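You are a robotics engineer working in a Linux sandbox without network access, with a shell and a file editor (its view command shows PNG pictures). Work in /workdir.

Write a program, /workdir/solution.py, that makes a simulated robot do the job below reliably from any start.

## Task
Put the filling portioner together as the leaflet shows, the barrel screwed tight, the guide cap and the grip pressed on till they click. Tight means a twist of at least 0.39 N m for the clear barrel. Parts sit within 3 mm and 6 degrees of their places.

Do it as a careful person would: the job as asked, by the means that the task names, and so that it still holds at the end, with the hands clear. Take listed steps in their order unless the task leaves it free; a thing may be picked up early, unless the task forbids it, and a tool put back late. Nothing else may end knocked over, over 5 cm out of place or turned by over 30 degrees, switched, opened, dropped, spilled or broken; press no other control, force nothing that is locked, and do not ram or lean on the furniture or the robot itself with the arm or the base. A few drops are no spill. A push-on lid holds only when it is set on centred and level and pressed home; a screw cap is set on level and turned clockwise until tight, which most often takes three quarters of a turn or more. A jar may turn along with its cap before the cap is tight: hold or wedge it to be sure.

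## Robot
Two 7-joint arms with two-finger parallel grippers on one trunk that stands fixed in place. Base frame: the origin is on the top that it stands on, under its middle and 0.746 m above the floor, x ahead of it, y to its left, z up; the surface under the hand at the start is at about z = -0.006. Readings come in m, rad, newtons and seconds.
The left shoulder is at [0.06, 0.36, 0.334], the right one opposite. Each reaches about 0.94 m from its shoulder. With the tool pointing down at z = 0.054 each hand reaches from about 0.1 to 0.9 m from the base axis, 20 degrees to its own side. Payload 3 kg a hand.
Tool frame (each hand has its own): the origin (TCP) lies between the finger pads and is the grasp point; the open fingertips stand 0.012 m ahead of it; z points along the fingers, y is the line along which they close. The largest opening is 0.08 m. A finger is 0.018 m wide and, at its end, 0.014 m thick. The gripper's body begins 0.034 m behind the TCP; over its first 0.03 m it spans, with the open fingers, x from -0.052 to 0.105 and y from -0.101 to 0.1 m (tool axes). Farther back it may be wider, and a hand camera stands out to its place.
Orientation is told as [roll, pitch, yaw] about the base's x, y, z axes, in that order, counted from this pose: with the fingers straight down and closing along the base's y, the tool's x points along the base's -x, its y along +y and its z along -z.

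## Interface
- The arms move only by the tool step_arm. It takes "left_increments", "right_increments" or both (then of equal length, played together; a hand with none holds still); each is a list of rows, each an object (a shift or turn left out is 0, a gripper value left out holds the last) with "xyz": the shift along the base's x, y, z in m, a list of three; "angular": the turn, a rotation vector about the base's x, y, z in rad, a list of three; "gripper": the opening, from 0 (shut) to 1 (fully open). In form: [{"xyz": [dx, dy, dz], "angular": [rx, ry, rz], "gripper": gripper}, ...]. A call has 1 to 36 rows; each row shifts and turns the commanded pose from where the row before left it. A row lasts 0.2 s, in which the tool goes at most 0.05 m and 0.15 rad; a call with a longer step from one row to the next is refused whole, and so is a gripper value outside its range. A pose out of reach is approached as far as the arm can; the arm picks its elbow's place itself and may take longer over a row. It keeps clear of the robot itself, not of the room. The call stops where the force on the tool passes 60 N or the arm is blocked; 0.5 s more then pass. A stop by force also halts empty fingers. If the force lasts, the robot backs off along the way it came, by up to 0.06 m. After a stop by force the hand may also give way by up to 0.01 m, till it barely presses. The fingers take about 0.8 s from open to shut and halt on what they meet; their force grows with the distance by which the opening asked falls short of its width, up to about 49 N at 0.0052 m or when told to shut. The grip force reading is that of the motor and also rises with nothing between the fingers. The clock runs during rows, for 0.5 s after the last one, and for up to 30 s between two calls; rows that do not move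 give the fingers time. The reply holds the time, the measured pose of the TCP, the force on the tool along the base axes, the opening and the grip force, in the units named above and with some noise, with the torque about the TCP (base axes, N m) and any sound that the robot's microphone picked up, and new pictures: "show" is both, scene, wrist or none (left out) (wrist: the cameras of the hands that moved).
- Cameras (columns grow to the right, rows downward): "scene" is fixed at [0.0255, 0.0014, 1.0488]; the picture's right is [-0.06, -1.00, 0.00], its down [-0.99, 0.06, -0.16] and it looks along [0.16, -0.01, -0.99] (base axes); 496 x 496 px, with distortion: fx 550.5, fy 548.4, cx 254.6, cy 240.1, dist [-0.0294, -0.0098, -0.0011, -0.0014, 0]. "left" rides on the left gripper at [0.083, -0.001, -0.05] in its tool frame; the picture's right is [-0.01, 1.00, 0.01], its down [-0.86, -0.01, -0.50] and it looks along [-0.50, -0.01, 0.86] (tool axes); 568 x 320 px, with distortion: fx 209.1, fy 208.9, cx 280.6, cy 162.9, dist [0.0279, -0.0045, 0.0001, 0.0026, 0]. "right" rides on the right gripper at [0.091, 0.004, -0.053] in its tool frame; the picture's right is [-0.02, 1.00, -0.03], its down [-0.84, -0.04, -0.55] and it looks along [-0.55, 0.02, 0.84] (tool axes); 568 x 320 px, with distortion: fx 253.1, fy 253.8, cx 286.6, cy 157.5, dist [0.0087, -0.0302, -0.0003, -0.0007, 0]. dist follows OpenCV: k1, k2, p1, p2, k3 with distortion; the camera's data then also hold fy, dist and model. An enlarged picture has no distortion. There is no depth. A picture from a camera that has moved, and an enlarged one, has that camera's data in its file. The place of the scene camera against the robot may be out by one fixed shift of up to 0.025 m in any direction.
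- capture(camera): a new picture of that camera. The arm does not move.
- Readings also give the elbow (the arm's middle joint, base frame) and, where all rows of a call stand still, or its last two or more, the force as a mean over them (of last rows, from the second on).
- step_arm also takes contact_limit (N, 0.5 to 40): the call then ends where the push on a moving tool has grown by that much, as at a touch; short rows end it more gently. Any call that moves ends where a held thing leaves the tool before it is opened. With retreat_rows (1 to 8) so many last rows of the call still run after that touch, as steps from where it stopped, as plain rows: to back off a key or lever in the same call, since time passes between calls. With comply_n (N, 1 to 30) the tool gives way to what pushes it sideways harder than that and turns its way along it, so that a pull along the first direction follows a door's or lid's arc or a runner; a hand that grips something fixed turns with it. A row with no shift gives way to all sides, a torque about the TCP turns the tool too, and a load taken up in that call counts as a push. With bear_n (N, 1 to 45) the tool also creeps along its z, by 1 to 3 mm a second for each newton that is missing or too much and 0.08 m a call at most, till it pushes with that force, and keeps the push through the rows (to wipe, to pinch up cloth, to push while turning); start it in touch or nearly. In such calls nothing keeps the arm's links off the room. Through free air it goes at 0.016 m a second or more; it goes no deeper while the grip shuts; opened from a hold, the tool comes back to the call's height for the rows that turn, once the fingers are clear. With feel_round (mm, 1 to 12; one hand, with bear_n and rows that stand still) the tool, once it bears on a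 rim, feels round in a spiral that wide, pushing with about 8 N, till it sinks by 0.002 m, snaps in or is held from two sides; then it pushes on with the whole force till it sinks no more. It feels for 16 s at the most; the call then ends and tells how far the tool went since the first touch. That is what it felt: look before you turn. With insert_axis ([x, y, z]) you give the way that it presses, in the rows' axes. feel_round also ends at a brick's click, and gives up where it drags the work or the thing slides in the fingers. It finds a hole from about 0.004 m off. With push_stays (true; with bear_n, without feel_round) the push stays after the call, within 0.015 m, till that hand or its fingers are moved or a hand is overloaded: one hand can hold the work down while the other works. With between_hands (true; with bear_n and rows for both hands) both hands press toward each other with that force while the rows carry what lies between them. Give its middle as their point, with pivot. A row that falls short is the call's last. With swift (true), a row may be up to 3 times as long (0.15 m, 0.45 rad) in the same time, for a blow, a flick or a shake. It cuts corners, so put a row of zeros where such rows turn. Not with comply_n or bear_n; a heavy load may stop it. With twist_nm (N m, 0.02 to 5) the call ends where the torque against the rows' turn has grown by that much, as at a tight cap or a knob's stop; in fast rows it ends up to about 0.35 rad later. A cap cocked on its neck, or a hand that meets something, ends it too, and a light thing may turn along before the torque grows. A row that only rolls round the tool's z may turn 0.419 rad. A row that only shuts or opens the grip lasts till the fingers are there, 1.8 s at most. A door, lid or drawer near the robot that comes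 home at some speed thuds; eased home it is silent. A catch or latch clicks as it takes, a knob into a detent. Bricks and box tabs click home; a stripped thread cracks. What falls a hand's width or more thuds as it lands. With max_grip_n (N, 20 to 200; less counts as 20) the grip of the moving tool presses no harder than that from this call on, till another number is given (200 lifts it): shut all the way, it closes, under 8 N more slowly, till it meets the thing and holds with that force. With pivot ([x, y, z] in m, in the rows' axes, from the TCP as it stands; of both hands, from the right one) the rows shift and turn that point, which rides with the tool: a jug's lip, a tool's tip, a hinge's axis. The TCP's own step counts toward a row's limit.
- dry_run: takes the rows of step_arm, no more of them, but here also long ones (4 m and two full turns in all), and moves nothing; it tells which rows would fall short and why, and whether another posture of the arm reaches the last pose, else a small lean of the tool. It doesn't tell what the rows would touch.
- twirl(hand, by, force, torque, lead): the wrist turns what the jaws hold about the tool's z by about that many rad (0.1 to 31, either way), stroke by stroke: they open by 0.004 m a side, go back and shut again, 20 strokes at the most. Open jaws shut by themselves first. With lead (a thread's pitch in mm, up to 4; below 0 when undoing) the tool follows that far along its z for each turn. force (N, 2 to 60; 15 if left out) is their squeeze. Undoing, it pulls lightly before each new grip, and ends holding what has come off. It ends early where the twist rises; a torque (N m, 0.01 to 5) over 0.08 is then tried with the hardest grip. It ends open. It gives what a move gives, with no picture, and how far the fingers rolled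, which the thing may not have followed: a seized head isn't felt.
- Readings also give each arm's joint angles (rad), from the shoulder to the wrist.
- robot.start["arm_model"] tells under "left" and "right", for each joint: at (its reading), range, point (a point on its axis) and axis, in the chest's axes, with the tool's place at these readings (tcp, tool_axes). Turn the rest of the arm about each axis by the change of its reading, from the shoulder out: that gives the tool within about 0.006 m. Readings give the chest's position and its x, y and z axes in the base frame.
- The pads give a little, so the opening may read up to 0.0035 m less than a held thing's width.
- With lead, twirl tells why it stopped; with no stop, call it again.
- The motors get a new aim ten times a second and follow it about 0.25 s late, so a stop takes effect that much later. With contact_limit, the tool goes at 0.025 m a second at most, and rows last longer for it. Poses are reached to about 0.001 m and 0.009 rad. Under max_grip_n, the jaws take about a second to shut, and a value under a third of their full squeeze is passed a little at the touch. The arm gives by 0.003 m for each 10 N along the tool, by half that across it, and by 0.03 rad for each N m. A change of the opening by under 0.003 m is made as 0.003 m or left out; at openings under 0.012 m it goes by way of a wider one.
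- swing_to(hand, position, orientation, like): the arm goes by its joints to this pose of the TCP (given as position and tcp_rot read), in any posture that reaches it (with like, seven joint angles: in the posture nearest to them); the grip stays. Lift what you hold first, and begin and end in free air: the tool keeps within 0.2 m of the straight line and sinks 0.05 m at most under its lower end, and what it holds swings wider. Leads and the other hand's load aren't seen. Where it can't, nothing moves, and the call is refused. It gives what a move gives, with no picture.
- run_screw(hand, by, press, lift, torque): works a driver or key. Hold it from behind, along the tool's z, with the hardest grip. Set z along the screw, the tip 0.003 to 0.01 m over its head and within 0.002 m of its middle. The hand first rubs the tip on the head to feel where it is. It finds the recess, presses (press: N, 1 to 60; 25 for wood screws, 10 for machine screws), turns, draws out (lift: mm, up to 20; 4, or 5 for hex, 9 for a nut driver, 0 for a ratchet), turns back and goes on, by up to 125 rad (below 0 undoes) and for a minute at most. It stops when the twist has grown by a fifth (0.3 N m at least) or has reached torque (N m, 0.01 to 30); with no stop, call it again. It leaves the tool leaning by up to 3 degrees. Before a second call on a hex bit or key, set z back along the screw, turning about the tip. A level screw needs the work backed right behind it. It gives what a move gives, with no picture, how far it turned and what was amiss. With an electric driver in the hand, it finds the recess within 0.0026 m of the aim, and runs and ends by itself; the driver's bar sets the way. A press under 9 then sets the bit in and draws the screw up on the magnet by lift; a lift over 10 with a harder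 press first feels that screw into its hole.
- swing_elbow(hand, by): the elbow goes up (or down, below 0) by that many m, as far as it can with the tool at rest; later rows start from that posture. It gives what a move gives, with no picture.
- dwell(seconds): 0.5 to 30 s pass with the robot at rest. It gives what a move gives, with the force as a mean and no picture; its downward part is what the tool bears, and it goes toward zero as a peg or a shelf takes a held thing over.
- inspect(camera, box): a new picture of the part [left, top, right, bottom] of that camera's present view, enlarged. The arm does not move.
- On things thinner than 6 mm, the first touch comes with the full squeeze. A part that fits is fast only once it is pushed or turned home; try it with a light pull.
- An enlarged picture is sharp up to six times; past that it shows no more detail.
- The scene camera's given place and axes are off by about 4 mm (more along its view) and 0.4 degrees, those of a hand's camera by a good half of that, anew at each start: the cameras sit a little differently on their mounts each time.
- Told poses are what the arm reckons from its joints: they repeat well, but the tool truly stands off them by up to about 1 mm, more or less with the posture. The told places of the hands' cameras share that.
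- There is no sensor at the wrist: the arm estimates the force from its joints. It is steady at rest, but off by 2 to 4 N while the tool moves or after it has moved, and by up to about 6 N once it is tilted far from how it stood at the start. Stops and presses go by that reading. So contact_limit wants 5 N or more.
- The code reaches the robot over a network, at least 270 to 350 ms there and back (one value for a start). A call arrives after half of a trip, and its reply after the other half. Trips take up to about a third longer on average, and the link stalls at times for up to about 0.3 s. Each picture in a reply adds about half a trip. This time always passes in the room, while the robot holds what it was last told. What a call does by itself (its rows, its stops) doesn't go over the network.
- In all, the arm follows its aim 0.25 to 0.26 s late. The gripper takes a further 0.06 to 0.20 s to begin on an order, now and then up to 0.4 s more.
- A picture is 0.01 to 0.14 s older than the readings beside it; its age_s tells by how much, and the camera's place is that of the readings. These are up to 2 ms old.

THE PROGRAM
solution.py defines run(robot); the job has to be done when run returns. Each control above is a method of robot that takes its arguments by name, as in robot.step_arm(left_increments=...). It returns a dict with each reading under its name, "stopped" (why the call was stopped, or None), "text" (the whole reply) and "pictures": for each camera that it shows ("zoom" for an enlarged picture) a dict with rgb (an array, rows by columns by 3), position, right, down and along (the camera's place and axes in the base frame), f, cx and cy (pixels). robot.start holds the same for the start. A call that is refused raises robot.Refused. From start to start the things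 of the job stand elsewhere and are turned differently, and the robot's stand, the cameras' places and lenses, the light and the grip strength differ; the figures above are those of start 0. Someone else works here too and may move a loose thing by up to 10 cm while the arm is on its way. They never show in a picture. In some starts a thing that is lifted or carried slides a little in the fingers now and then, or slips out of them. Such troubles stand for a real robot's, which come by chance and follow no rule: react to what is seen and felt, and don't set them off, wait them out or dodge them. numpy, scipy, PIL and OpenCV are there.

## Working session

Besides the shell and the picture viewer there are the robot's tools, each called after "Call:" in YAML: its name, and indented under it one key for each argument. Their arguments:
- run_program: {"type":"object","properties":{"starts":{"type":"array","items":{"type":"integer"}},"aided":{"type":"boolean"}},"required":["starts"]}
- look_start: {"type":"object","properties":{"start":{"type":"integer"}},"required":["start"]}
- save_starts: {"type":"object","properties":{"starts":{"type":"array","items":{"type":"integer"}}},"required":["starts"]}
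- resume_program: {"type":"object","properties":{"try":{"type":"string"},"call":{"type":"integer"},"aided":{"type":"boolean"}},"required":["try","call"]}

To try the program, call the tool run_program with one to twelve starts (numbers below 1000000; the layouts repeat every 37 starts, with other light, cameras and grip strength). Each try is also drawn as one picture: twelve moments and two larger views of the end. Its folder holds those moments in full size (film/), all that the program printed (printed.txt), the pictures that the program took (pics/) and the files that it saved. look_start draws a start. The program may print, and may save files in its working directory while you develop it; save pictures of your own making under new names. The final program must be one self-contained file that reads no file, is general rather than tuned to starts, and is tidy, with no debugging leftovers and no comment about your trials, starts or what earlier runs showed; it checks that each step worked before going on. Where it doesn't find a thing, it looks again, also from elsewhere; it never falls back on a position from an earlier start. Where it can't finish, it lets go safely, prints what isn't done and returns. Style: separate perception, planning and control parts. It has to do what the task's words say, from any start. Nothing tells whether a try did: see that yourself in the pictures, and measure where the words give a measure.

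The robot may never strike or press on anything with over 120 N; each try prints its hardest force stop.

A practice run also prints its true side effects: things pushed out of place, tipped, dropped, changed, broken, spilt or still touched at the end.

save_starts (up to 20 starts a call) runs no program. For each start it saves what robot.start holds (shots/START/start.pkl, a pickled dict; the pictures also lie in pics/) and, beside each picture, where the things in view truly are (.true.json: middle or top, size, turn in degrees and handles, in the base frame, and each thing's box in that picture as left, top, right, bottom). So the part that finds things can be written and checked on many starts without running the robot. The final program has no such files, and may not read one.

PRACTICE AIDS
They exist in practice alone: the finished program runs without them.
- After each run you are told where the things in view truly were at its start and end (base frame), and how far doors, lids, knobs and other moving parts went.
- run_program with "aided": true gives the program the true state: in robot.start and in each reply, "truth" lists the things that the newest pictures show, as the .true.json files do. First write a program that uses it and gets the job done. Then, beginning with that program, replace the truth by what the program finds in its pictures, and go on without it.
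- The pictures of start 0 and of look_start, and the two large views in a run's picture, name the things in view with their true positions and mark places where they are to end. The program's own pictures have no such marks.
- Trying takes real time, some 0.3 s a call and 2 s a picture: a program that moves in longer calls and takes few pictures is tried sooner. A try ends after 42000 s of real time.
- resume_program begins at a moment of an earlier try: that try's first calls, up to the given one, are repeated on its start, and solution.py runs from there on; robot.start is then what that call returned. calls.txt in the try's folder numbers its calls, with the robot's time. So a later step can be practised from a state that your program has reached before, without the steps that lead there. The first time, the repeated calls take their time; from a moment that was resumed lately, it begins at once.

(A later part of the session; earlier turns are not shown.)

```bash
cd /workdir && cat src/40_kin.py src/45_space.py src/50_plan.py
```

```text
# ======================================================================================
# Planning: kinematics
# ======================================================================================

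def spin(axis, angles):
    """Rotation matrices about one axis for many angles."""
    K = np.cross(np.eye(3), axis)
    angles = np.asarray(angles)[..., None, None]
    return np.eye(3) + np.sin(angles) * K + (1 - np.cos(angles)) * (K @ K)


def apply(R, v):
    return (R @ v[..., None])[..., 0]


def angle_about(axis, start, end):
    """The turn about an axis that takes one vector to another."""
    return np.arctan2(np.cross(start, end) @ axis, np.sum(start * end, -1) - (start @ axis) * (end @ axis))


def two_turns(outer, inner, start, end, branch):
    """Turns about two square axes (the inner one first) that take start to end; NaN where none does."""
    a, b = end @ outer, start @ inner
    rest = np.sum(end * end, -1) - a * a - b * b
    c = branch * np.sqrt(np.where(rest >= 0, rest, np.nan))
    via = a[:, None] * outer + b[:, None] * inner + c[:, None] * np.cross(outer, inner)
    return angle_about(outer, via, end), angle_about(inner, start, via)


class Arm:
    """Forward and inverse kinematics of one arm, described as it stands with all joints at zero."""

    def __init__(self, model, chest):
        self.limits = np.array(model["range"])
        self.axes = unit(np.array(model["axis"]) @ chest.R.T)
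        self.points = chest.outward(model["point"])
        tool = chest @ Pose(np.array(model["tcp"]), np.array(model["tool_axes"]).T)
        R, t = (x[0] for x in self.links(-np.array([model["at"]])))
        self.axes, self.points = apply(R, self.axes), apply(R, self.points) + t
        self.tool = Pose(t[6], R[6]) @ tool
        self.shoulder, self.elbow, self.wrist = self.points[[1, 3, 5]]

    def links(self, postures):
        """The turn and shift of each of the seven links, for many postures."""
        R, t = np.eye(3), np.zeros(3)
        turns, shifts = [], []
        for axis, point, angles in zip(self.axes, self.points, np.asarray(postures).T):
            joint = spin(axis, angles)
            R, t = R @ joint, t + apply(R, point - joint @ point)
            turns.append(R)
            shifts.append(t)
        return np.stack(turns, 1), np.stack(shifts, 1)

    def pose(self, posture):
        R, t = self.links([posture])
        return Pose(t[0, 6], R[0, 6]) @ self.tool

    def slack(self, postures):
        """How far each joint is from the nearer end of its range."""
        return np.minimum(postures - self.limits[:, 0], self.limits[:, 1] - postures)

    def postures(self, pose, step=0.03):
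        """All postures that reach a pose, sampled along the last joint."""
        last, wrist_branch, shoulder_branch = (
            g.ravel() for g in np.meshgrid(np.arange(*self.limits[6], step), [1, -1], [1, -1]))
        whole = pose @ self.tool.inverse()
        back = spin(self.axes[6], -last)
        R, t = whole.R @ back, whole.outward(self.points[6] - back @ self.points[6])
        seen_from_hand = apply(R.transpose(0, 2, 1), self.shoulder - t) - self.wrist
        upper, fore = self.elbow - self.shoulder, self.wrist - self.elbow
        cosine = ((np.sum(seen_from_hand ** 2, -1) - upper @ upper - fore @ fore)
                  / (2 * np.linalg.norm(upper) * np.linalg.norm(fore)))
        q = np.empty((len(last), 7))
        q[:, 3] = angle_about(self.axes[3], fore, upper) + np.arccos(np.where(abs(cosine) <= 1, cosine, np.nan))
        seen_from_forearm = spin(self.axes[3], -q[:, 3]) @ -upper - fore
        q[:, 4], q[:, 5] = two_turns(self.axes[4], self.axes[5], seen_from_hand, seen_from_forearm, wrist_branch)
        for j in (5, 4, 3):
            R = R @ spin(self.axes[j], -q[:, j])
        along = np.broadcast_to(self.axes[2], (len(q), 3))
        q[:, 0], q[:, 1] = two_turns(self.axes[0], self.axes[1], along, R @ self.axes[2], shoulder_branch)
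        R = spin(self.axes[1], -q[:, 1]) @ spin(self.axes[0], -q[:, 0]) @ R
        q[:, 2] = angle_about(self.axes[2], self.axes[1], R @ self.axes[1])
        q[:, 6] = last
        return q[np.all(self.slack(q) > 0.02, 1)]

    def follow(self, posture, poses):
        """The postures of the least joint motion through a row of poses; None if a joint runs out."""
        q, path = np.array(posture, float), []
        for pose in poses:
            for _ in range(8):
                R, t = (x[0] for x in self.links([q]))
                now = Pose(t[6], R[6]) @ self.tool
                miss = np.r_[pose.p - now.p, Rotation.from_matrix(pose.R @ now.R.T).as_rotvec()]
                if np.linalg.norm(miss) < 5e-4:
                    break
                axes = apply(R, self.axes)
                J = np.c_[np.cross(axes, now.p - apply(R, self.points) - t), axes].T
                q = q + J.T @ np.linalg.solve(J @ J.T + 1e-5 * np.eye(6), miss)
            else:
                return None
            if self.slack(q).min() < 0.01:
                return None
            path.append(q)


# ======================================================================================
# Planning: free space and routes
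# ======================================================================================

PARKED = np.array([0.0, -0.5, 0.0, 1.6, 0.0, 2.0, 0.0])

# Balls (x, y, z, radius in mm) round the right arm's base and links, from its shoulder with all joints at zero.
BASE_BALLS = [(0, 0, -300, 88), (0, 0, -240, 82), (-70, 0, -290, 90)]
LINK_BALLS = [[(0, -80, 0, 60), (0, -30, 0, 60), (0, 0, -70, 60), (0, 0, -120, 62), (0, 0, -170, 62)],
              [(0, 30, 0, 60), (0, 80, 0, 60), (0, 20, 65, 60), (0, 0, 120, 60), (0, 0, 170, 60)],
              [(0, 0, 216, 60), (20, 15, 260, 55), (80, 60, 316, 55), (80, 20, 316, 55)],
              [(2, 0, 411, 60), (82, -20, 316, 55), (82, -60, 316, 55), (25, -20, 365, 55)],
              [(0, 55, 700, 60), (0, 75, 700, 60), (0, 0, 480, 60), (0, 35, 525, 55), (0, 65, 570, 42), (0, 90, 630, 40)],
              [(0, 0, 700, 52), (-80, 0, 710, 52), (-80, 0, 665, 54)],
              [(-88, 0, 770, 50), (-88, -60, 787, 32), (-88, 45, 787, 25)]]
# Balls round the hand, in the tool frame.
HAND_BALLS = [(0, y, -84, 33) for y in range(-72, 73, 36)] + [(-34, 0, -70, 24)]
PALM_BALLS = [(0, y, -57, 24) for y in range(-81, 82, 27)]
POLE_BALLS = [(0, 0, -15, 55), (-20, 0, 40, 42), (-28, 0, 85, 44)] + [(-60, 0, z, 35) for z in range(130, 1100, 40)]


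def balls(rows):
    return np.array(rows, float) * MM


def points_as_balls(points):
    return np.c_[points, np.zeros(len(points))]


class Figure:
    """The balls that cover one arm, its hand and what that holds."""

    def __init__(self, arm, camera, gap, load=None):
        mirror = [1, -np.sign(arm.shoulder[1]), 1, 1]
        self.arm = arm
        self.base = balls(BASE_BALLS) * mirror + np.r_[arm.shoulder, 0]
        links = [balls(rows) * mirror + np.r_[arm.shoulder, 0] for rows in LINK_BALLS]
        housing = camera.outward([0, 0, -14 * MM])
        hand = np.r_[balls(HAND_BALLS), [np.r_[housing, 25 * MM], np.r_[(housing + [0.03, 0, -0.11]) / 2, 18 * MM]]]
        jaws = [box_corners(box) for box in finger_boxes(gap)]
        if load is not None:
            jaws += [load.outward(piece[::2]) for piece in load.shape.pieces]
        jaws = np.r_[balls(PALM_BALLS), points_as_balls(np.unique(np.concatenate(jaws).round(3), axis=0))]
        self.on_tool = np.r_[hand, jaws]
        links[6] = np.r_[links[6], np.c_[arm.tool.outward(self.on_tool[:, :3]), self.on_tool[:, 3]]]
        self.link = np.repeat(np.arange(7), [len(rows) for rows in links])
        self.at_zero, self.radii = np.concatenate(links)[:, :3], np.concatenate(links)[:, 3]
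        self.jaw_count = len(jaws)

    def centres(self, postures):
        R, t = self.arm.links(postures)
        return np.einsum("nbij,bj->nbi", R[:, self.link], self.at_zero) + t[:, self.link]

    def standing(self, posture):
        """All the balls that have some size, at one posture."""
        return np.r_[self.base, np.c_[self.centres([posture])[0], self.radii][self.radii > 0]]


class Space:
    """Tells how much room one arm has. The jaws and their load may touch the bodies named as work."""

    def __init__(self, figure, other_arm, surroundings, bodies, work=()):
        self.figure, self.arm, self.surroundings, self.bodies, self.work = figure, figure.arm, surroundings, bodies, work
        self.fixed = np.r_[other_arm, balls(POLE_BALLS)]
        self.own = np.r_[figure.base, [np.r_[self.arm.shoulder - drop * UP, 0.065] for drop in (0.07, 0.12, 0.17)]]

    @staticmethod
    def _to_balls(centres, others):
        return (cdist(centres.reshape(-1, 3), others[:, :3]) - others[:, 3]).min(1).reshape(centres.shape[:2])

    def _gaps(self, centres, radii):
        """For each row of balls, ending with the tool's: the room to the table and the room to all else."""
        tool = np.s_[:, -len(self.figure.on_tool):]
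        room = np.minimum(self.surroundings.to_walls(centres), self.surroundings.to_clutter(centres))
        for body in (*self.bodies, *self.work):
            near = np.linalg.norm(centres - body.middle, axis=-1) < 0.17 + radii
            if any(body is piece for piece in self.work):
                near[:, -self.figure.jaw_count:] = False
            if near.any():
                room[near] = np.minimum(room[near], body.distance(centres[near]))
        room = np.minimum(room, self._to_balls(centres, self.fixed) - 4 * MM)
        room[tool] = np.minimum(room[tool], self._to_balls(centres[tool], self.own) - 4 * MM)
        over_table = centres[..., 2] - self.surroundings.level
        return np.min(over_table - 1.15 * radii, 1), np.min(room - 1.1 * radii, 1) - 3 * MM

    def tool_room(self, poses):
        on_tool = self.figure.on_tool
        return self._gaps(np.array([pose.outward(on_tool[:, :3]) for pose in poses]), on_tool[:, 3])

    def room(self, postures):
        centres, radii, link = self.figure.centres(postures), self.figure.radii, self.figure.link
        to_table, to_rest = self._gaps(centres, radii)
        upper, lower = link < 3, (link > 4) & (radii > 0)
        apart = np.linalg.norm(centres[:, upper, None] - centres[:, None, lower], axis=-1)
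        return to_table, np.minimum(to_rest, np.min(apart - radii[upper, None] - radii[lower], (1, 2)))


class Router:
    """Finds a way between two postures that keeps some room to everything; near its ends less will do."""

    def __init__(self, space, start, goal, room):
        self.space, self.ends, self.room = space, np.array([start, goal]), room
        self.room_at_ends = np.minimum(*space.room(self.ends))

    def _advance(self, start, end):
        """The farthest posture that is freely reached on the straight way in joint space."""
        rough = self.space.figure.centres(np.linspace(start, end, 5))
        length = np.linalg.norm(np.diff(rough, axis=0), axis=-1).max(1).sum()
        way = np.linspace(start, end, int(length / 0.02) + 2)
        for first in range(1, len(way), 12):
            part = way[first:first + 12]
            wanted = np.minimum(np.min(self.room_at_ends + 0.04 * cdist(part, self.ends), 1) - 3 * MM, self.room)
            tight = np.minimum(*self.space.room(part)) < wanted
            if tight.any():
                return way[max(first + tight.argmax() - 2, 0)]
        return end

    def _grow(self, ways, aim):
        way = min(ways, key=lambda way: np.linalg.norm(way[-1] - aim))
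        ways.append(way + [self._advance(way[-1], aim)])
        return ways[-1][-1]

    def _shortened(self, way):
        route, ahead = way[:1], way[1:]
        while ahead:
            k = next((k for k in range(len(ahead) - 1, 0, -1) if self._advance(route[-1], ahead[k]) is ahead[k]), 0)
            route, ahead = route + [ahead[k]], ahead[k + 1:]
        for k, share in itertools.product(list(range(1, len(route) - 1)) * 2, (0.6, 0.3, 0.15)):
            via = route[k] + share * ((route[k - 1] + route[k + 1]) / 2 - route[k])
            if self._advance(route[k - 1], via) is via and self._advance(route[k + 1], via) is via:
                route[k] = via
        return route[1:]

    def route(self):
        """The postures to swing through, the goal last, or None. Two trees of ways grow from the ends till they meet."""
        start, goal = self.ends
        if self._advance(start, goal) is goal:
            return [goal]
        random, trees = np.random.default_rng(0), ([[start]], [[goal]])
        for k in range(150):
            share, lift, scatter = random.random(3)
            aim = start + np.clip(1.8 * share - 0.4, 0, 1) * (goal - start)
            aim += lift * (PARKED - aim) * [0, 1, 1, 1, 1, 1, 0] + scatter * min(k / 30, 1) * random.normal(size=7)
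            reached = self._grow(trees[k % 2], aim.clip(*(self.space.arm.limits + [0.12, -0.12]).T))
            if self._grow(trees[1 - k % 2], reached) is reached:
                return self._shortened(trees[0][-1] + trees[1][-1][-2::-1])
        return None


def plan_route(space, start, goal):
    return next(filter(None, (Router(space, start, goal, room).route() for room in (0.025, 0.01))), None)


# ======================================================================================
# Planning: grasps and transfers
# ======================================================================================

@dataclass(frozen=True)
class Station:
    """A straight approach: tool poses from the touch outward, and the posture at the outermost."""
    hand: str
    poses: list
    posture: np.ndarray
    cost: float


@dataclass(frozen=True)
class Transfer:
    """One pick and one place with the same hand, which takes a body to the target."""
    pick: Station
    place: Station
    target: Body
    seated: bool
    cost: float


def opening(step, scale):
    """The gap between the fingers as they come down round a part."""
    return min(2 * step.radius * scale + 16 * MM, 0.08)


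def finger_reach(R):
    """How far the fingertips stand below the TCP."""
    return 9 * MM * abs(R[2, 0]) - 12 * MM * R[2, 2]


def grasp_pose(step, body, level, R):
    """The tool pose with these axes that holds a body, whether that stands or lies."""
    p = body.pose.p + body.axis * (step.tip * body.scale + finger_reach(body.pose.R.T @ R))
    return Pose(p + UP * max(0.0, level + 1.5 * MM + finger_reach(R) - p[2]), R)


class Planner:
    """Chooses hands, grasps and postures. The arm that doesn't work is taken to be parked."""

    YAWS = np.arange(24) * np.pi / 12
    LEANS = (0.0, 0.2, -0.2, 0.4, -0.4, 0.6)
    LYING_LEANS = (0.8, -0.45, 0.6, -0.3, 0.4, -0.15, 0.2, 0.0)

    def __init__(self, arms, mounts):
        self.arms, self.mounts = arms, mounts
        self.failures = []

    def space(self, world, hand, gap, load=None, work=(), without=None, other_posture=PARKED):
        other_arm = Figure(self.arms[other(hand)], self.mounts[other(hand)], 0.08).standing(other_posture)
        bodies = [body for body in world.bodies if body.shape is not without and not any(body is w for w in work)]
        return Space(Figure(self.arms[hand], self.mounts[hand], gap, load), other_arm, world.surroundings, bodies, work)

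    def shun(self, station):
        """Makes approaches like this one dearer, so that another is tried."""
        self.failures.append(station)

    def _shunning(self, hand, pose):
        return sum(1.5 * np.exp(np.trace(failed.poses[0].R.T @ pose.R) - 3) for failed in self.failures
                   if failed.hand == hand and np.linalg.norm(failed.poses[0].p - pose.p) < 0.015)

    @staticmethod
    def _strain(arm, postures):
        slack = arm.slack(postures)
        return 10 * np.sum(np.maximum(0, 0.35 - slack) ** 2, 1) + abs(postures) @ [0.1, 0, 0.5, 0, 0.3, 0, 0.02]

    def _cost(self, space, postures):
        to_table, to_rest = space.room(postures)
        free = (np.minimum(to_table, to_rest) > 0) & (space.arm.slack(postures).min(1) > 0.08)
        return np.where(free, self._strain(space.arm, postures) + 3 * np.exp(-abs(to_rest) / 0.007), np.inf)

    def station(self, hand, space, approaches):
        """The cheapest of some approaches that the arm can follow freely, or None."""
        room = np.minimum(*space.tool_room([pose for poses in approaches for pose in poses]))
        approaches = list(itertools.compress(approaches, room.reshape(len(approaches), -1).min(1) > 0))
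        options = []
        for poses in approaches:
            postures = space.arm.postures(poses[0], 0.04)
            ranks = np.argsort(self._strain(space.arm, postures))
            chosen = np.unique(np.linspace(0, 0.95, 6 + 60 // len(approaches)) ** 2 * len(ranks) // 1).astype(int)
            options += [(poses, postures[ranks[k]]) for k in chosen[:len(ranks)]]
        if not options:
            return None
        extra = np.array([self._shunning(hand, poses[0]) + 2 * abs(poses[0].R[2, 1]) for poses, _ in options])
        costs = self._cost(space, np.array([posture for _, posture in options])) + extra
        best = Station(hand, None, None, np.inf)
        for tried, k in enumerate(np.argsort(costs)):
            if costs[k] + 0.1 * (tried + 1) >= best.cost:
                break
            poses, posture = options[k]
            path = space.arm.follow(posture, poses)
            if path is not None and (cost := self._cost(space, path).max() + extra[k]) < best.cost:
                best = Station(hand, poses, path[-1], cost)
        return best if best.poses else None

    def posture_for(self, world, hand, poses, gap=0.08):
        """A free posture for the cheapest of some tool poses, or None."""
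        station = self.station(hand, self.space(world, hand, gap), [[pose] for pose in poses])
        return None if station is None else station.posture

    @staticmethod
    def _from_above(pose, rise):
        """An approach straight down, begun a little aside if the load would hide what is under it."""
        aside = -0.08 * max(pose.R[2, 0], 0.0) * np.cross(UP, pose.R[:, 1]) * (pose.R[2, 2] < -0.8)
        return [pose.shifted(h * UP) for h in np.linspace(0, rise, 3)] + [pose.shifted((rise + 0.06) * UP + aside)]

    def _pick(self, world, hand, step, body, axes):
        space = self.space(world, hand, opening(step, body.scale), work=[body], without=step.shape)
        touches = [grasp_pose(step, body, world.level, R) for R in axes]
        for upward in (0.0, 2.0):
            approaches = [[pose.shifted(back * unit(upward * UP - pose.R[:, 2])) for back in (0, 0.035, 0.07, 0.105)]
                          for pose in touches]
            if station := self.station(hand, space, approaches):
                return station
        return None

    def _place(self, world, hand, step, load, target, seated):
        work = world.stack if seated else []
        space = self.space(world, hand, opening(step, load.scale), load, work, without=step.shape)
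        rise = max([body.top - target.pose.p[2] for body in work] + [0.0]) + 12 * MM
        touches = [target.pose @ Pose(np.zeros(3), turn(yaw * UP)) @ load.pose.inverse() for yaw in self.YAWS]
        if not target.upright:
            roll = angle_about(target.axis, touches[0].R[:, 1], np.cross(UP, target.axis))
            touches = [target.pose @ Pose(np.zeros(3), turn(a * UP)) @ load.pose.inverse() for a in (roll, roll + np.pi)]
        return self.station(hand, space, [self._from_above(pose, rise) for pose in touches])

    def _grasps(self, body):
        """Groups of tool axes; within a group they differ only by a turn about the body's axis."""
        if body.upright:
            return [[tool_axes(yaw, lean) for yaw in self.YAWS] for lean in self.LEANS]
        if body.axis[2] < -0.98:
            return [[tool_axes(yaw, lean) for yaw in self.YAWS] for lean in self.LYING_LEANS]
        yaw = np.arctan2(body.axis[1], body.axis[0])
        return [[turn(roll * body.axis) @ tool_axes(yaw + flip, lean) for roll in (0.0, 0.22, -0.22)]
                for lean in self.LYING_LEANS for flip in (0, np.pi)]

    def transfers(self, world, step, body, targets, seated=False):
        """For each target that one pick and one place can bring the body to: the cheapest way."""
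        groups, picks = self._grasps(body), {}
        for target in targets:
            best = Transfer(None, None, target, seated, np.inf)
            for (k, axes), hand in itertools.product(enumerate(groups), HANDS):
                slant = abs(angle_between(-axes[0][:, 2], body.axis) - angle_between(target.axis, UP))
                penalty = slant * (2.5 if seated else 0.5)
                if slant > (0.65 if seated else 1.7) or penalty + 0.2 > best.cost:
                    continue
                if (k, hand) not in picks:
                    picks[k, hand] = self._pick(world, hand, step, body, axes)
                pick = picks[k, hand]
                if pick and pick.cost + penalty < best.cost:
                    place = self._place(world, hand, step, body.moved(pick.poses[0].inverse()), target, seated)
                    if place and (cost := pick.cost + place.cost + penalty) < best.cost:
                        best = Transfer(pick, place, target, seated, cost)
            if best.pick:
                yield best

    @staticmethod
    def _free_spots(world, shape):
        """Some bare places on the table with room round them, the handiest first."""
        surroundings = world.surroundings
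        places = surroundings.places[::3, ::3][ndimage.binary_erosion(surroundings.on_table, iterations=12)[::3, ::3]]
        points = np.c_[places, np.full(len(places), surroundings.level)]
        room = np.min([body.distance(points) for body in world.bodies if body.shape is not shape]
                      + [surroundings.to_clutter(points)], 0)
        merit = np.where(room > 0.06, np.minimum(room, 0.1) - 0.15 * np.linalg.norm(places - [0.33, 0.0], axis=1), -np.inf)
        spots = []
        while len(spots) < 8 and np.isfinite(merit.max()):
            spots.append(places[merit.argmax()])
            merit[np.linalg.norm(places - spots[-1], axis=1) < 0.1] = -np.inf
        return spots

    def _stops(self, world, shape, scale):
        """Where a part can be put down: standing, and lying on its side."""
        spots, level = self._free_spots(world, shape), world.level + MM
        return ([resting(shape, spot, level, scale) for spot in spots],
                [resting(shape, spot, level, scale, tilt, yaw) for spot in spots[:3] for yaw in self.YAWS[::4]
                 for tilt in shape.tilts if 0.1 < tilt < 3.0])

    def putting_aside(self, world, hand, step, load):
        for target in itertools.chain(*self._stops(world, step.shape, load.scale)):
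            if place := self._place(world, hand, step, load, target, False):
                return Transfer(None, place, target, False, place.cost)
        return None

    def next_transfer(self, world, step, body, stops=2):
        """The first move on a part's way to its seat, with stops on the table to stand it up or to change hands."""
        direct = next(self.transfers(world, step, body, [world.seat(step, step.fall)], seated=True), None)
        if direct or not stops:
            return direct
        for targets in self._stops(world, step.shape, body.scale)[:1 if body.upright else stops]:
            for transfer in sorted(itertools.islice(self.transfers(world, step, body, targets), 8), key=lambda t: t.cost):
                if self.next_transfer(world, step, transfer.target, 0 if transfer.target.upright else 1):
                    return transfer
        return None

    def screwing(self, world, step):
        """The station with the longest free stroke round the barrel; its first pose is the stroke's end."""
        for stroke in (2.4, 1.6, 1.0, 0.5):
            approaches = []
            for yaw in self.YAWS:
                turns = [grasp_pose(step, world.stack[-1], -np.inf, tool_axes(yaw - a)) for a in np.linspace(stroke, 0, 9)]
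                approaches.append(turns + self._from_above(turns[-1], 0.045)[1:])
            if station := self._on_stack(world, opening(step, world.scale), approaches):
                return station, stroke
        return None, 0.0

    def pressing(self, world, gap):
        """The station from which the fingertips press on top of the stack."""
        top = world.stack[-1].on_axis(world.stack[-1].shape.height)
        for lean in self.LEANS:
            axes = [tool_axes(yaw, lean) for yaw in self.YAWS]
            touches = [Pose(top - R @ [-9 * MM * np.sign(lean), 0, 12 * MM], R) for R in axes]
            if station := self._on_stack(world, gap, [self._from_above(pose, 0.045) for pose in touches]):
                return station
        return None

    def _on_stack(self, world, gap, approaches):
        stations = [self.station(hand, self.space(world, hand, gap, work=world.stack), approaches) for hand in HANDS]
        return min(filter(None, stations), key=lambda station: station.cost, default=None)
```

```bash
cd /workdir && cat src/60_rig.py src/70_job.py
```

```text
# ======================================================================================
# Control
# ======================================================================================

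class Trouble(Exception):
    """A step that didn't work out."""


class Rig:
    """The robot's controls and its latest readings."""

    GIVE = 0.3 * MM

    def __init__(self, robot):
        self.robot, self.readings, self.snaps = robot, robot.start, 0
        start = robot.start
        chest = Pose(np.array(start["chest position"]), np.array(start["chest axes"]).T)
        self.arms, self.lenses, self.mounts, self.aims = {}, {}, {}, {}
        self.camera_offsets = {hand: np.zeros(3) for hand in HANDS}
        for hand in HANDS:
            model = start["arm_model"][hand]
            self.arms[hand] = Arm(model, chest)
            self.aims[hand] = self.arms[hand].pose(model["at"])
            self.lenses[hand] = View.of(start["pictures"][hand])
            self.mounts[hand] = self.aims[hand].inverse() @ self.lenses[hand].camera

    def pose(self, hand):
        R = Rotation.from_euler("xyz", self.readings[hand + "_tcp_rot"]).as_matrix() @ TOOL_DOWN
        return Pose(np.array(self.readings[hand + "_position"]), R)

    def posture(self, hand):
        return np.array(self.readings[hand + "_joint angles"])

    def gap(self, hand):
        return self.readings[hand + "_finger_gap"]

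    def push(self, hand):
        """The force with which the tool presses down."""
        return self.readings[hand + "_ft_force"][2]

    def twist(self, hand):
        """The torque that resists a clockwise turn of the tool."""
        return self.readings[hand + "_torque"][2]

    def _take(self, reply):
        self.readings = reply
        self.snaps += sum(line.startswith("heard") and "snap" in line for line in reply["text"].splitlines())

    def _view(self, hand, picture):
        view = View.of(picture)
        tool = view.camera @ self.mounts[hand].inverse()
        return replace(view, camera=view.camera.shifted(tool.R @ self.camera_offsets[hand]), tool=tool, gap=self.gap(hand))

    def look(self, hand):
        return self._view(hand, self.robot.capture(camera=hand)["pictures"][hand])

    def look_closely(self, hand, points, margin):
        """An enlarged picture of some points with a margin (m) round them."""
        view = replace(self.lenses[hand], camera=self.pose(hand) @ self.mounts[hand])
        size = np.array(view.rgb.shape[1::-1])
        border = margin * view.f / np.linalg.norm(points - view.camera.p, axis=1).min()
        pixels = view.project(points).clip(0, size)
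        half = np.minimum(np.maximum(np.ptp(pixels, 0) / 2 + border, 24), size / 2)
        middle = np.clip((pixels.min(0) + pixels.max(0)) / 2, half, size - half)
        box = [int(round(edge)) for edge in (*(middle - half), *(middle + half))]
        return self._view(hand, self.robot.inspect(camera=hand, box=box)["pictures"]["zoom"])

    def _rows(self, hand, rows, **options):
        self._take(self.robot.step_arm(**{hand + "_increments": rows}, **options))

    def move(self, hand, pose, stride=0.025, swivel=0.12, **options):
        """Goes straight to a pose. True if the tool got there without a stop."""
        shift = pose.p - self.aims[hand].p
        rotation = Rotation.from_matrix(pose.R @ self.aims[hand].R.T).as_rotvec()
        count = int(np.clip(np.ceil(max(np.linalg.norm(shift) / stride, np.linalg.norm(rotation) / swivel)), 1, 36))
        self._rows(hand, [{"xyz": (shift / count).tolist(), "angular": (rotation / count).tolist()}] * count, **options)
        reached = self.pose(hand)
        there = np.linalg.norm(reached.p - pose.p) < 2 * MM and np.trace(reached.R.T @ pose.R) > 2.999
        if self.readings["stopped"] or "out of reach" in self.readings["text"]:
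            self.aims[hand] = reached
            return there and not self.readings["stopped"]
        if "bear_n" in options:
            self.aims[hand] = pose.shifted((reached.p[2] - pose.p[2] - self.GIVE * self.push(hand)) * UP)
            return True
        self.aims[hand] = pose if there or self.push(hand) > 8 else reached
        return there

    def ease(self, hand):
        """Takes the push off the tool and leaves its twist."""
        self.move(hand, self.aims[hand].shifted(self.GIVE * self.push(hand) * UP), stride=3 * MM)

    def wait(self):
        self._take(self.robot.dwell(seconds=1.0))

    def set_gap(self, hand, gap, squeeze=200.0):
        self._rows(hand, [{"gripper": float(np.clip(gap / 0.08, 0, 1))}], max_grip_n=squeeze)

    def swing(self, hand, start, end):
        """Goes along the straight way in joint space, in pieces that swing_to takes as they are."""
        arm = self.arms[hand]
        track = np.array([arm.pose(posture).p for posture in np.linspace(start, end, 9)])
        plain = (np.linalg.norm(track - np.linspace(track[0], track[-1], 9), axis=1).max() < 0.15
                 and track[:, 2].min() > min(track[0, 2], track[-1, 2]) - 0.03)
        if plain and self._swing_to(hand, end):
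            return
        if abs(end - start).max() > 0.25:
            self.swing(hand, start, (start + end) / 2)
            self.swing(hand, (start + end) / 2, end)
        elif not self.move(hand, arm.pose(end)):
            raise Trouble(f"the {hand} arm can't go on its way")

    def _swing_to(self, hand, posture):
        pose = self.arms[hand].pose(posture)
        angles = Rotation.from_matrix(pose.R @ TOOL_DOWN).as_euler("xyz")
        try:
            self._take(self.robot.swing_to(hand=hand, position=pose.p.tolist(), orientation=angles.tolist(),
                                           like=posture.tolist()))
        except self.robot.Refused:
            return False
        self.aims[hand] = self.pose(hand) if self.readings["stopped"] else pose
        if self.readings["stopped"]:
            raise Trouble(f"the {hand} arm stopped on its way")
        return True



# ======================================================================================
# The job
# ======================================================================================

class Job:
    # Where the left camera looks down from (the right one mirrors it), the tool's yaw, the lean from straight down.
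    LOOKOUTS = np.array([(0.27, 0.38, 0.5, 0.0, -0.1), (0.13, 0.15, 0.47, -1.2, -0.1), (0.3, 0.12, 0.47, -0.3, -0.1),
                         (0.55, 0.08, 0.48, -3.14, 0.0), (0.55, 0.33, 0.48, -3.0, 0.0)])
    FURTHER_LOOKOUTS = np.array([(0.1, 0.58, 0.4, 1.4, 0.0), (0.4, 0.55, 0.42, -1.6, 0.1), (0.4, 0.22, 0.36, -1.6, 0.0),
                                 (0.02, 0.16, 0.36, -1.6, 0.0)])
    ATTEMPTS = 3
    TIGHT = 0.8
    HARDEST_PRESS = 52.0

    def __init__(self, robot):
        self.rig = Rig(robot)
        self.planner = Planner(self.rig.arms, self.rig.mounts)
        self.world = World()
        self.hand = HANDS[0]
        self.station = None
        self.load = None

    # ---- getting about

    def swing(self, hand, posture, load=None):
        rig = self.rig
        start = rig.posture(hand)
        if abs(start - posture).max() < 0.03:
            return
        space = self.planner.space(self.world, hand, rig.gap(hand), load, other_posture=rig.posture(other(hand)))
        route = plan_route(space, start, posture)
        if route is None:
            raise Trouble(f"no free way for the {hand} arm")
        for leg in itertools.pairwise([start, *route]):
            rig.swing(hand, *leg)

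    def travel(self, hand, posture):
        if hand != self.hand:
            self.swing(self.hand, PARKED)
            self.hand = hand
        self.swing(hand, posture, self.load)

    def arrive(self, station):
        self.planner.shun(station)
        self.travel(station.hand, station.posture)
        self.station = station

    def go(self, pose, **options):
        for _ in range(2):
            if self.rig.move(self.hand, pose, **options):
                return
            if self.rig.readings["stopped"]:
                break
        raise Trouble(f"the {self.hand} hand was held up")

    def withdraw(self):
        """Takes the hand back out along its approach."""
        touch, *_, near, hover = self.station.poses
        pose, way, self.station = self.rig.pose(self.hand), unit(near.p - touch.p), None
        self.go(pose.shifted(way * (way @ (hover.p - pose.p))))

    def lower(self, pose, guided=0.0):
        """Goes down till the tool meets something, and tells how far over the pose that was.

        A stop on a chamfer moves the tool to the middle, so it goes on for as long as it gains.
        Within the guided height a part can only be sticking, and is pushed harder.
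        """
        rig, hand = self.rig, self.hand
        aim, over = pose, np.inf
        for force in (8, 20, 35):
            while True:
                rig.move(hand, aim.shifted(-(2 + 0.4 * force) * MM * UP), stride=2.5 * MM, contact_limit=force)
                before, over = over, rig.pose(hand).p[2] - pose.p[2]
                aim = Pose(np.r_[rig.pose(hand).p[:2], pose.p[2]], pose.R)
                if over < 2.5 * MM or over > before - 0.5 * MM:
                    break
            if not 4 * MM < over < guided:
                break
        if rig.push(hand) > 8:
            rig.ease(hand)
        return over

    # ---- looking

    def get_ready(self):
        rig = self.rig
        for hand in HANDS:
            rig.move(hand, rig.pose(hand).shifted([-0.05, 0, 0.43 - rig.pose(hand).p[2]]), stride=0.04)
        for hand in HANDS:
            self.swing(hand, PARKED)

    def calibrate(self):
        rig, hand = self.rig, self.hand
        views = [rig.look_closely(hand, rig.pose(hand).outward([[0, side * 0.047, -0.004]]), 0.026) for side in (1, -1)]
        fit = camera_offset(views)
        if fit.support > SEEN:
            rig.camera_offsets[hand] += fit.values

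    def look_round(self, lookouts):
        rig = self.rig
        for hand in (self.hand, other(self.hand)):
            mount, side = rig.mounts[hand], np.sign(rig.arms[hand].shoulder[1])
            for *place, yaw, lean in lookouts * [1, side, 1, side, 1]:
                R = tool_axes(yaw, np.arctan2(-mount.R[0, 2], mount.R[2, 2]) + lean)
                posture = self.planner.posture_for(self.world, hand, [Pose(place - R @ mount.p, R)])
                if posture is None:
                    continue
                self.travel(hand, posture)
                if rig.gap(hand) < 0.079:
                    rig.set_gap(hand, 0.08)
                if not rig.camera_offsets[hand].any():
                    self.calibrate()
                yield Overview(rig.look(hand))

    def survey(self):
        overviews = []
        for lookouts in (self.LOOKOUTS, self.FURTHER_LOOKOUTS):
            overviews += self.look_round(lookouts)
            if self.world.take_in(overviews):
                return

    def measure(self, bodies, views, lift, screens=()):
        """Takes one more close-up of some bodies and fits them to all of these close-ups."""
        reach = 4 * MM if views else 14 * MM
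        views.append(self.rig.look_closely(self.hand, np.concatenate([body.points for body in bodies]), reach + 3 * MM))
        found, fit = locate(bodies, views, reach, lift, self.world.scale_error, self.load, screens)
        if fit.support < SEEN:
            raise Trouble(f"the {bodies[-1].shape.name} isn't seen where it should be")
        return found

    def measure_stack(self, views):
        world = self.world
        shown = [body for body in world.stack if body.top > world.top - 0.055]
        found = self.measure(shown, views, world.level_error + world.scale_error * (world.top - world.level))
        world.move_stack(shown[-1], found[-1])

    def check_load(self):
        view = self.rig.look_closely(self.hand, self.rig.pose(self.hand).outward(self.load.points), 10 * MM)
        load, fit = locate_load(self.load, [view])
        if fit.support < SEEN:
            raise Trouble(f"the {load.shape.name} isn't seen in the fingers")
        self.load = load

    # ---- picking and placing

    def holds(self, step):
        return abs(self.rig.gap(self.hand) - 2 * step.radius * self.world.scale + 1.5 * MM) < 4 * MM

    def pick(self, step, station):
        rig, world, views = self.rig, self.world, []
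        touch, near, *_ = station.poses
        self.arrive(station)
        rig.set_gap(self.hand, opening(step, world.scale))
        body, = self.measure([world.loose[step.shape]], views, world.level_error)
        self.go(grasp_pose(step, body, world.level, touch.R).shifted(near.p - touch.p))
        body, = self.measure([body], views, world.level_error)
        world.learn(body)
        self.go(grasp_pose(step, body, world.level, touch.R), stride=5 * MM, contact_limit=10)
        rig.set_gap(self.hand, 0.0, step.squeeze)
        if not self.holds(step):
            raise Trouble(f"the fingers missed the {step.shape.name}")
        load = body.moved(rig.pose(self.hand).inverse())
        self.load = replace(load, pose=load.pose.shifted([0, -load.on_axis(step.tip)[1], 0]))
        del world.loose[step.shape]
        self.withdraw()

    def bringing(self, target, near):
        """The tool pose, turned as little as can be from a given one, that has the load at the target."""
        axis = near.R @ self.load.axis
        R = turn(unit(np.cross(axis, target.axis)) * angle_between(axis, target.axis)) @ near.R
        return Pose(target.pose.p - R @ self.load.pose.p, R)

    def let_go(self, step):
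        self.rig.set_gap(self.hand, opening(step, self.world.scale))
        self.load = None
        self.withdraw()

    def set_down(self, step, station, target):
        self.arrive(station)
        self.check_load()
        down = self.bringing(target, station.poses[0])
        self.go(down.shifted(10 * MM * UP))
        if self.lower(down) > 6 * MM:
            raise Trouble(f"the {step.shape.name} didn't reach the table")
        self.world.loose[step.shape] = target
        self.let_go(step)

    def seat(self, step, station):
        world, views = self.world, []
        touch, _, near, _ = station.poses
        self.rig.snaps = 0
        self.arrive(station)
        self.check_load()
        self.measure_stack(views)
        self.go(self.bringing(world.seat(step, step.fall), touch).shifted(near.p - touch.p))
        self.measure_stack(views)
        down = self.bringing(world.seat(step, step.fall), touch)
        self.go(down.shifted(near.p - touch.p - 7 * MM * UP), stride=4 * MM)
        if self.lower(down, world.top - world.seat(step, step.fall).bottom - 2 * MM) > 4 * MM or not self.holds(step):
            raise Trouble(f"the {step.shape.name} didn't go down to its place")
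        world.stack.append(world.seat(step, step.fall * (step.shape is not RING)))
        self.let_go(step)
        self.check_seat()

    def check_seat(self):
        world = self.world
        *under, body = world.stack
        view = self.rig.look_closely(self.hand, body.points, 12 * MM)
        locate([body], [view], 6 * MM, 3 * MM, 1e-6, screens=[b for b in under[-2:] if b.shape is not BARREL])

    def fetch(self, step):
        world = self.world
        while not world.stack or world.stack[-1].shape is not step.shape:
            if not world.stack or step.shape not in world.loose:
                raise Trouble(f"the {step.shape.name if world.stack else STAND.name} isn't found")
            transfer = self.planner.next_transfer(world, step, world.loose[step.shape])
            if transfer is None:
                raise Trouble(f"no way to take the {step.shape.name}")
            self.pick(step, transfer.pick)
            if transfer.seated:
                self.seat(step, transfer.place)
            else:
                self.set_down(step, transfer.place, transfer.target)
            del self.planner.failures[-2:]

    # ---- fastening

    def approach_stack(self, station, gap):
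        if station is None:
            raise Trouble("no hand can get at the portioner")
        views = []
        self.arrive(station)
        self.rig.set_gap(self.hand, gap)
        self.measure_stack(views)
        self.go(station.poses[-2])
        self.measure_stack(views)

    def turn_barrel(self, angle):
        """One clockwise stroke. Bearing down keeps the stand from turning along. True once the barrel is tight."""
        rig, hand = self.rig, self.hand

        def turned(by):
            return Pose(rig.aims[hand].p, turn(-by * UP) @ rig.aims[hand].R)

        idle, end = rig.twist(hand), turned(angle)
        rig.set_gap(hand, 0.0)
        rig.move(hand, turned(0.03), swivel=0.01, bear_n=22)
        if rig.move(hand, turned(angle - 0.03), swivel=0.07, bear_n=22, twist_nm=0.4):
            return False
        while angle_about(-UP, rig.aims[hand].R[:, 0], end.R[:, 0]) > 0:
            rig.move(hand, turned(0.04), swivel=0.015, bear_n=35)
            if rig.twist(hand) - idle > self.TIGHT:
                return True
        return False

    def screw_on(self, step):
        rig, world = self.rig, self.world
        station, stroke = self.planner.screwing(world, step)
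        self.approach_stack(station, opening(step, world.scale))
        hand = self.hand
        grasp = grasp_pose(step, world.stack[-1], world.level, station.poses[-1].R)
        self.go(grasp, stride=5 * MM, contact_limit=10)
        for _ in range(int(20 / stroke) + 1):
            tight = self.turn_barrel(stroke)
            end = rig.pose(hand)
            rig.ease(hand)
            rig.set_gap(hand, opening(step, world.scale))
            rig.aims[hand] = rig.pose(hand)
            if tight:
                break
            grasp = grasp.shifted((end.p - grasp.p) * [0.5, 0.5, 1.0])
            rig.move(hand, grasp, swivel=0.14)
        else:
            raise Trouble("the barrel doesn't get tight")
        self.withdraw()
        world.stack[-1] = world.seat(step)
        self.check_seat()
        self.planner.failures.pop()

    def press_home(self, step):
        """Presses with the fingertips, which pass the piston's rod on both sides, till the part clicks."""
        rig, world = self.rig, self.world
        gap = 0.018 if world.top > world.stack[-1].top else 0.0
        station = self.planner.pressing(world, gap)
        planned = world.stack[-1].middle
        self.approach_stack(station, gap)
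        hand, touch = self.hand, station.poses[0].shifted(world.stack[-1].middle - planned)
        self.go(touch.shifted(0.035 * UP))
        self.lower(touch)
        for _ in range(20):
            if rig.snaps or rig.push(hand) > self.HARDEST_PRESS:
                break
            rig.move(hand, rig.aims[hand].shifted(-2.5 * MM * UP), stride=1.3 * MM)
        if not rig.snaps:
            raise Trouble(f"the {step.shape.name} doesn't click")
        world.stack[-1] = world.seat(step)
        self.withdraw()
        self.check_seat()
        self.planner.failures.pop()

    # ---- the whole

    def recover(self, step):
        """Gets the hand out and empty after a trouble."""
        self.rig.wait()
        if self.load and not self.holds(step):
            self.load = None
        if self.station:
            self.withdraw() if self.load else self.let_go(step)
        if self.load:
            transfer = self.planner.putting_aside(self.world, self.hand, step, self.load)
            if transfer is None:
                raise Trouble(f"no place to put the {step.shape.name} down")
            self.set_down(step, transfer.place, transfer.target)

    def persist(self, action, step):
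        for attempt in range(self.ATTEMPTS):
            try:
                if attempt:
                    self.recover(step)
                if attempt or not self.world.stack:
                    self.survey()
                return action(step)
            except Trouble:
                if attempt == self.ATTEMPTS - 1:
                    raise

    def tasks(self):
        for step in STEPS:
            yield self.fetch, step, "put in its place"
            if step.shape is BARREL:
                yield self.screw_on, step, "screwed tight"
            if step.shape in (CAP, GRIP):
                yield self.press_home, step, "pressed on"


def run(robot):
    job = Job(robot)
    tasks = list(job.tasks())
    try:
        job.get_ready()
        while tasks:
            job.persist(*tasks[0][:2])
            tasks.pop(0)
    except Trouble as trouble:
        with contextlib.suppress(Trouble):
            job.recover(tasks[0][1])
        print(f"Stopped: {trouble}. Not done:", "; ".join(f"{step.shape.name} {what}" for _, step, what in tasks))
```

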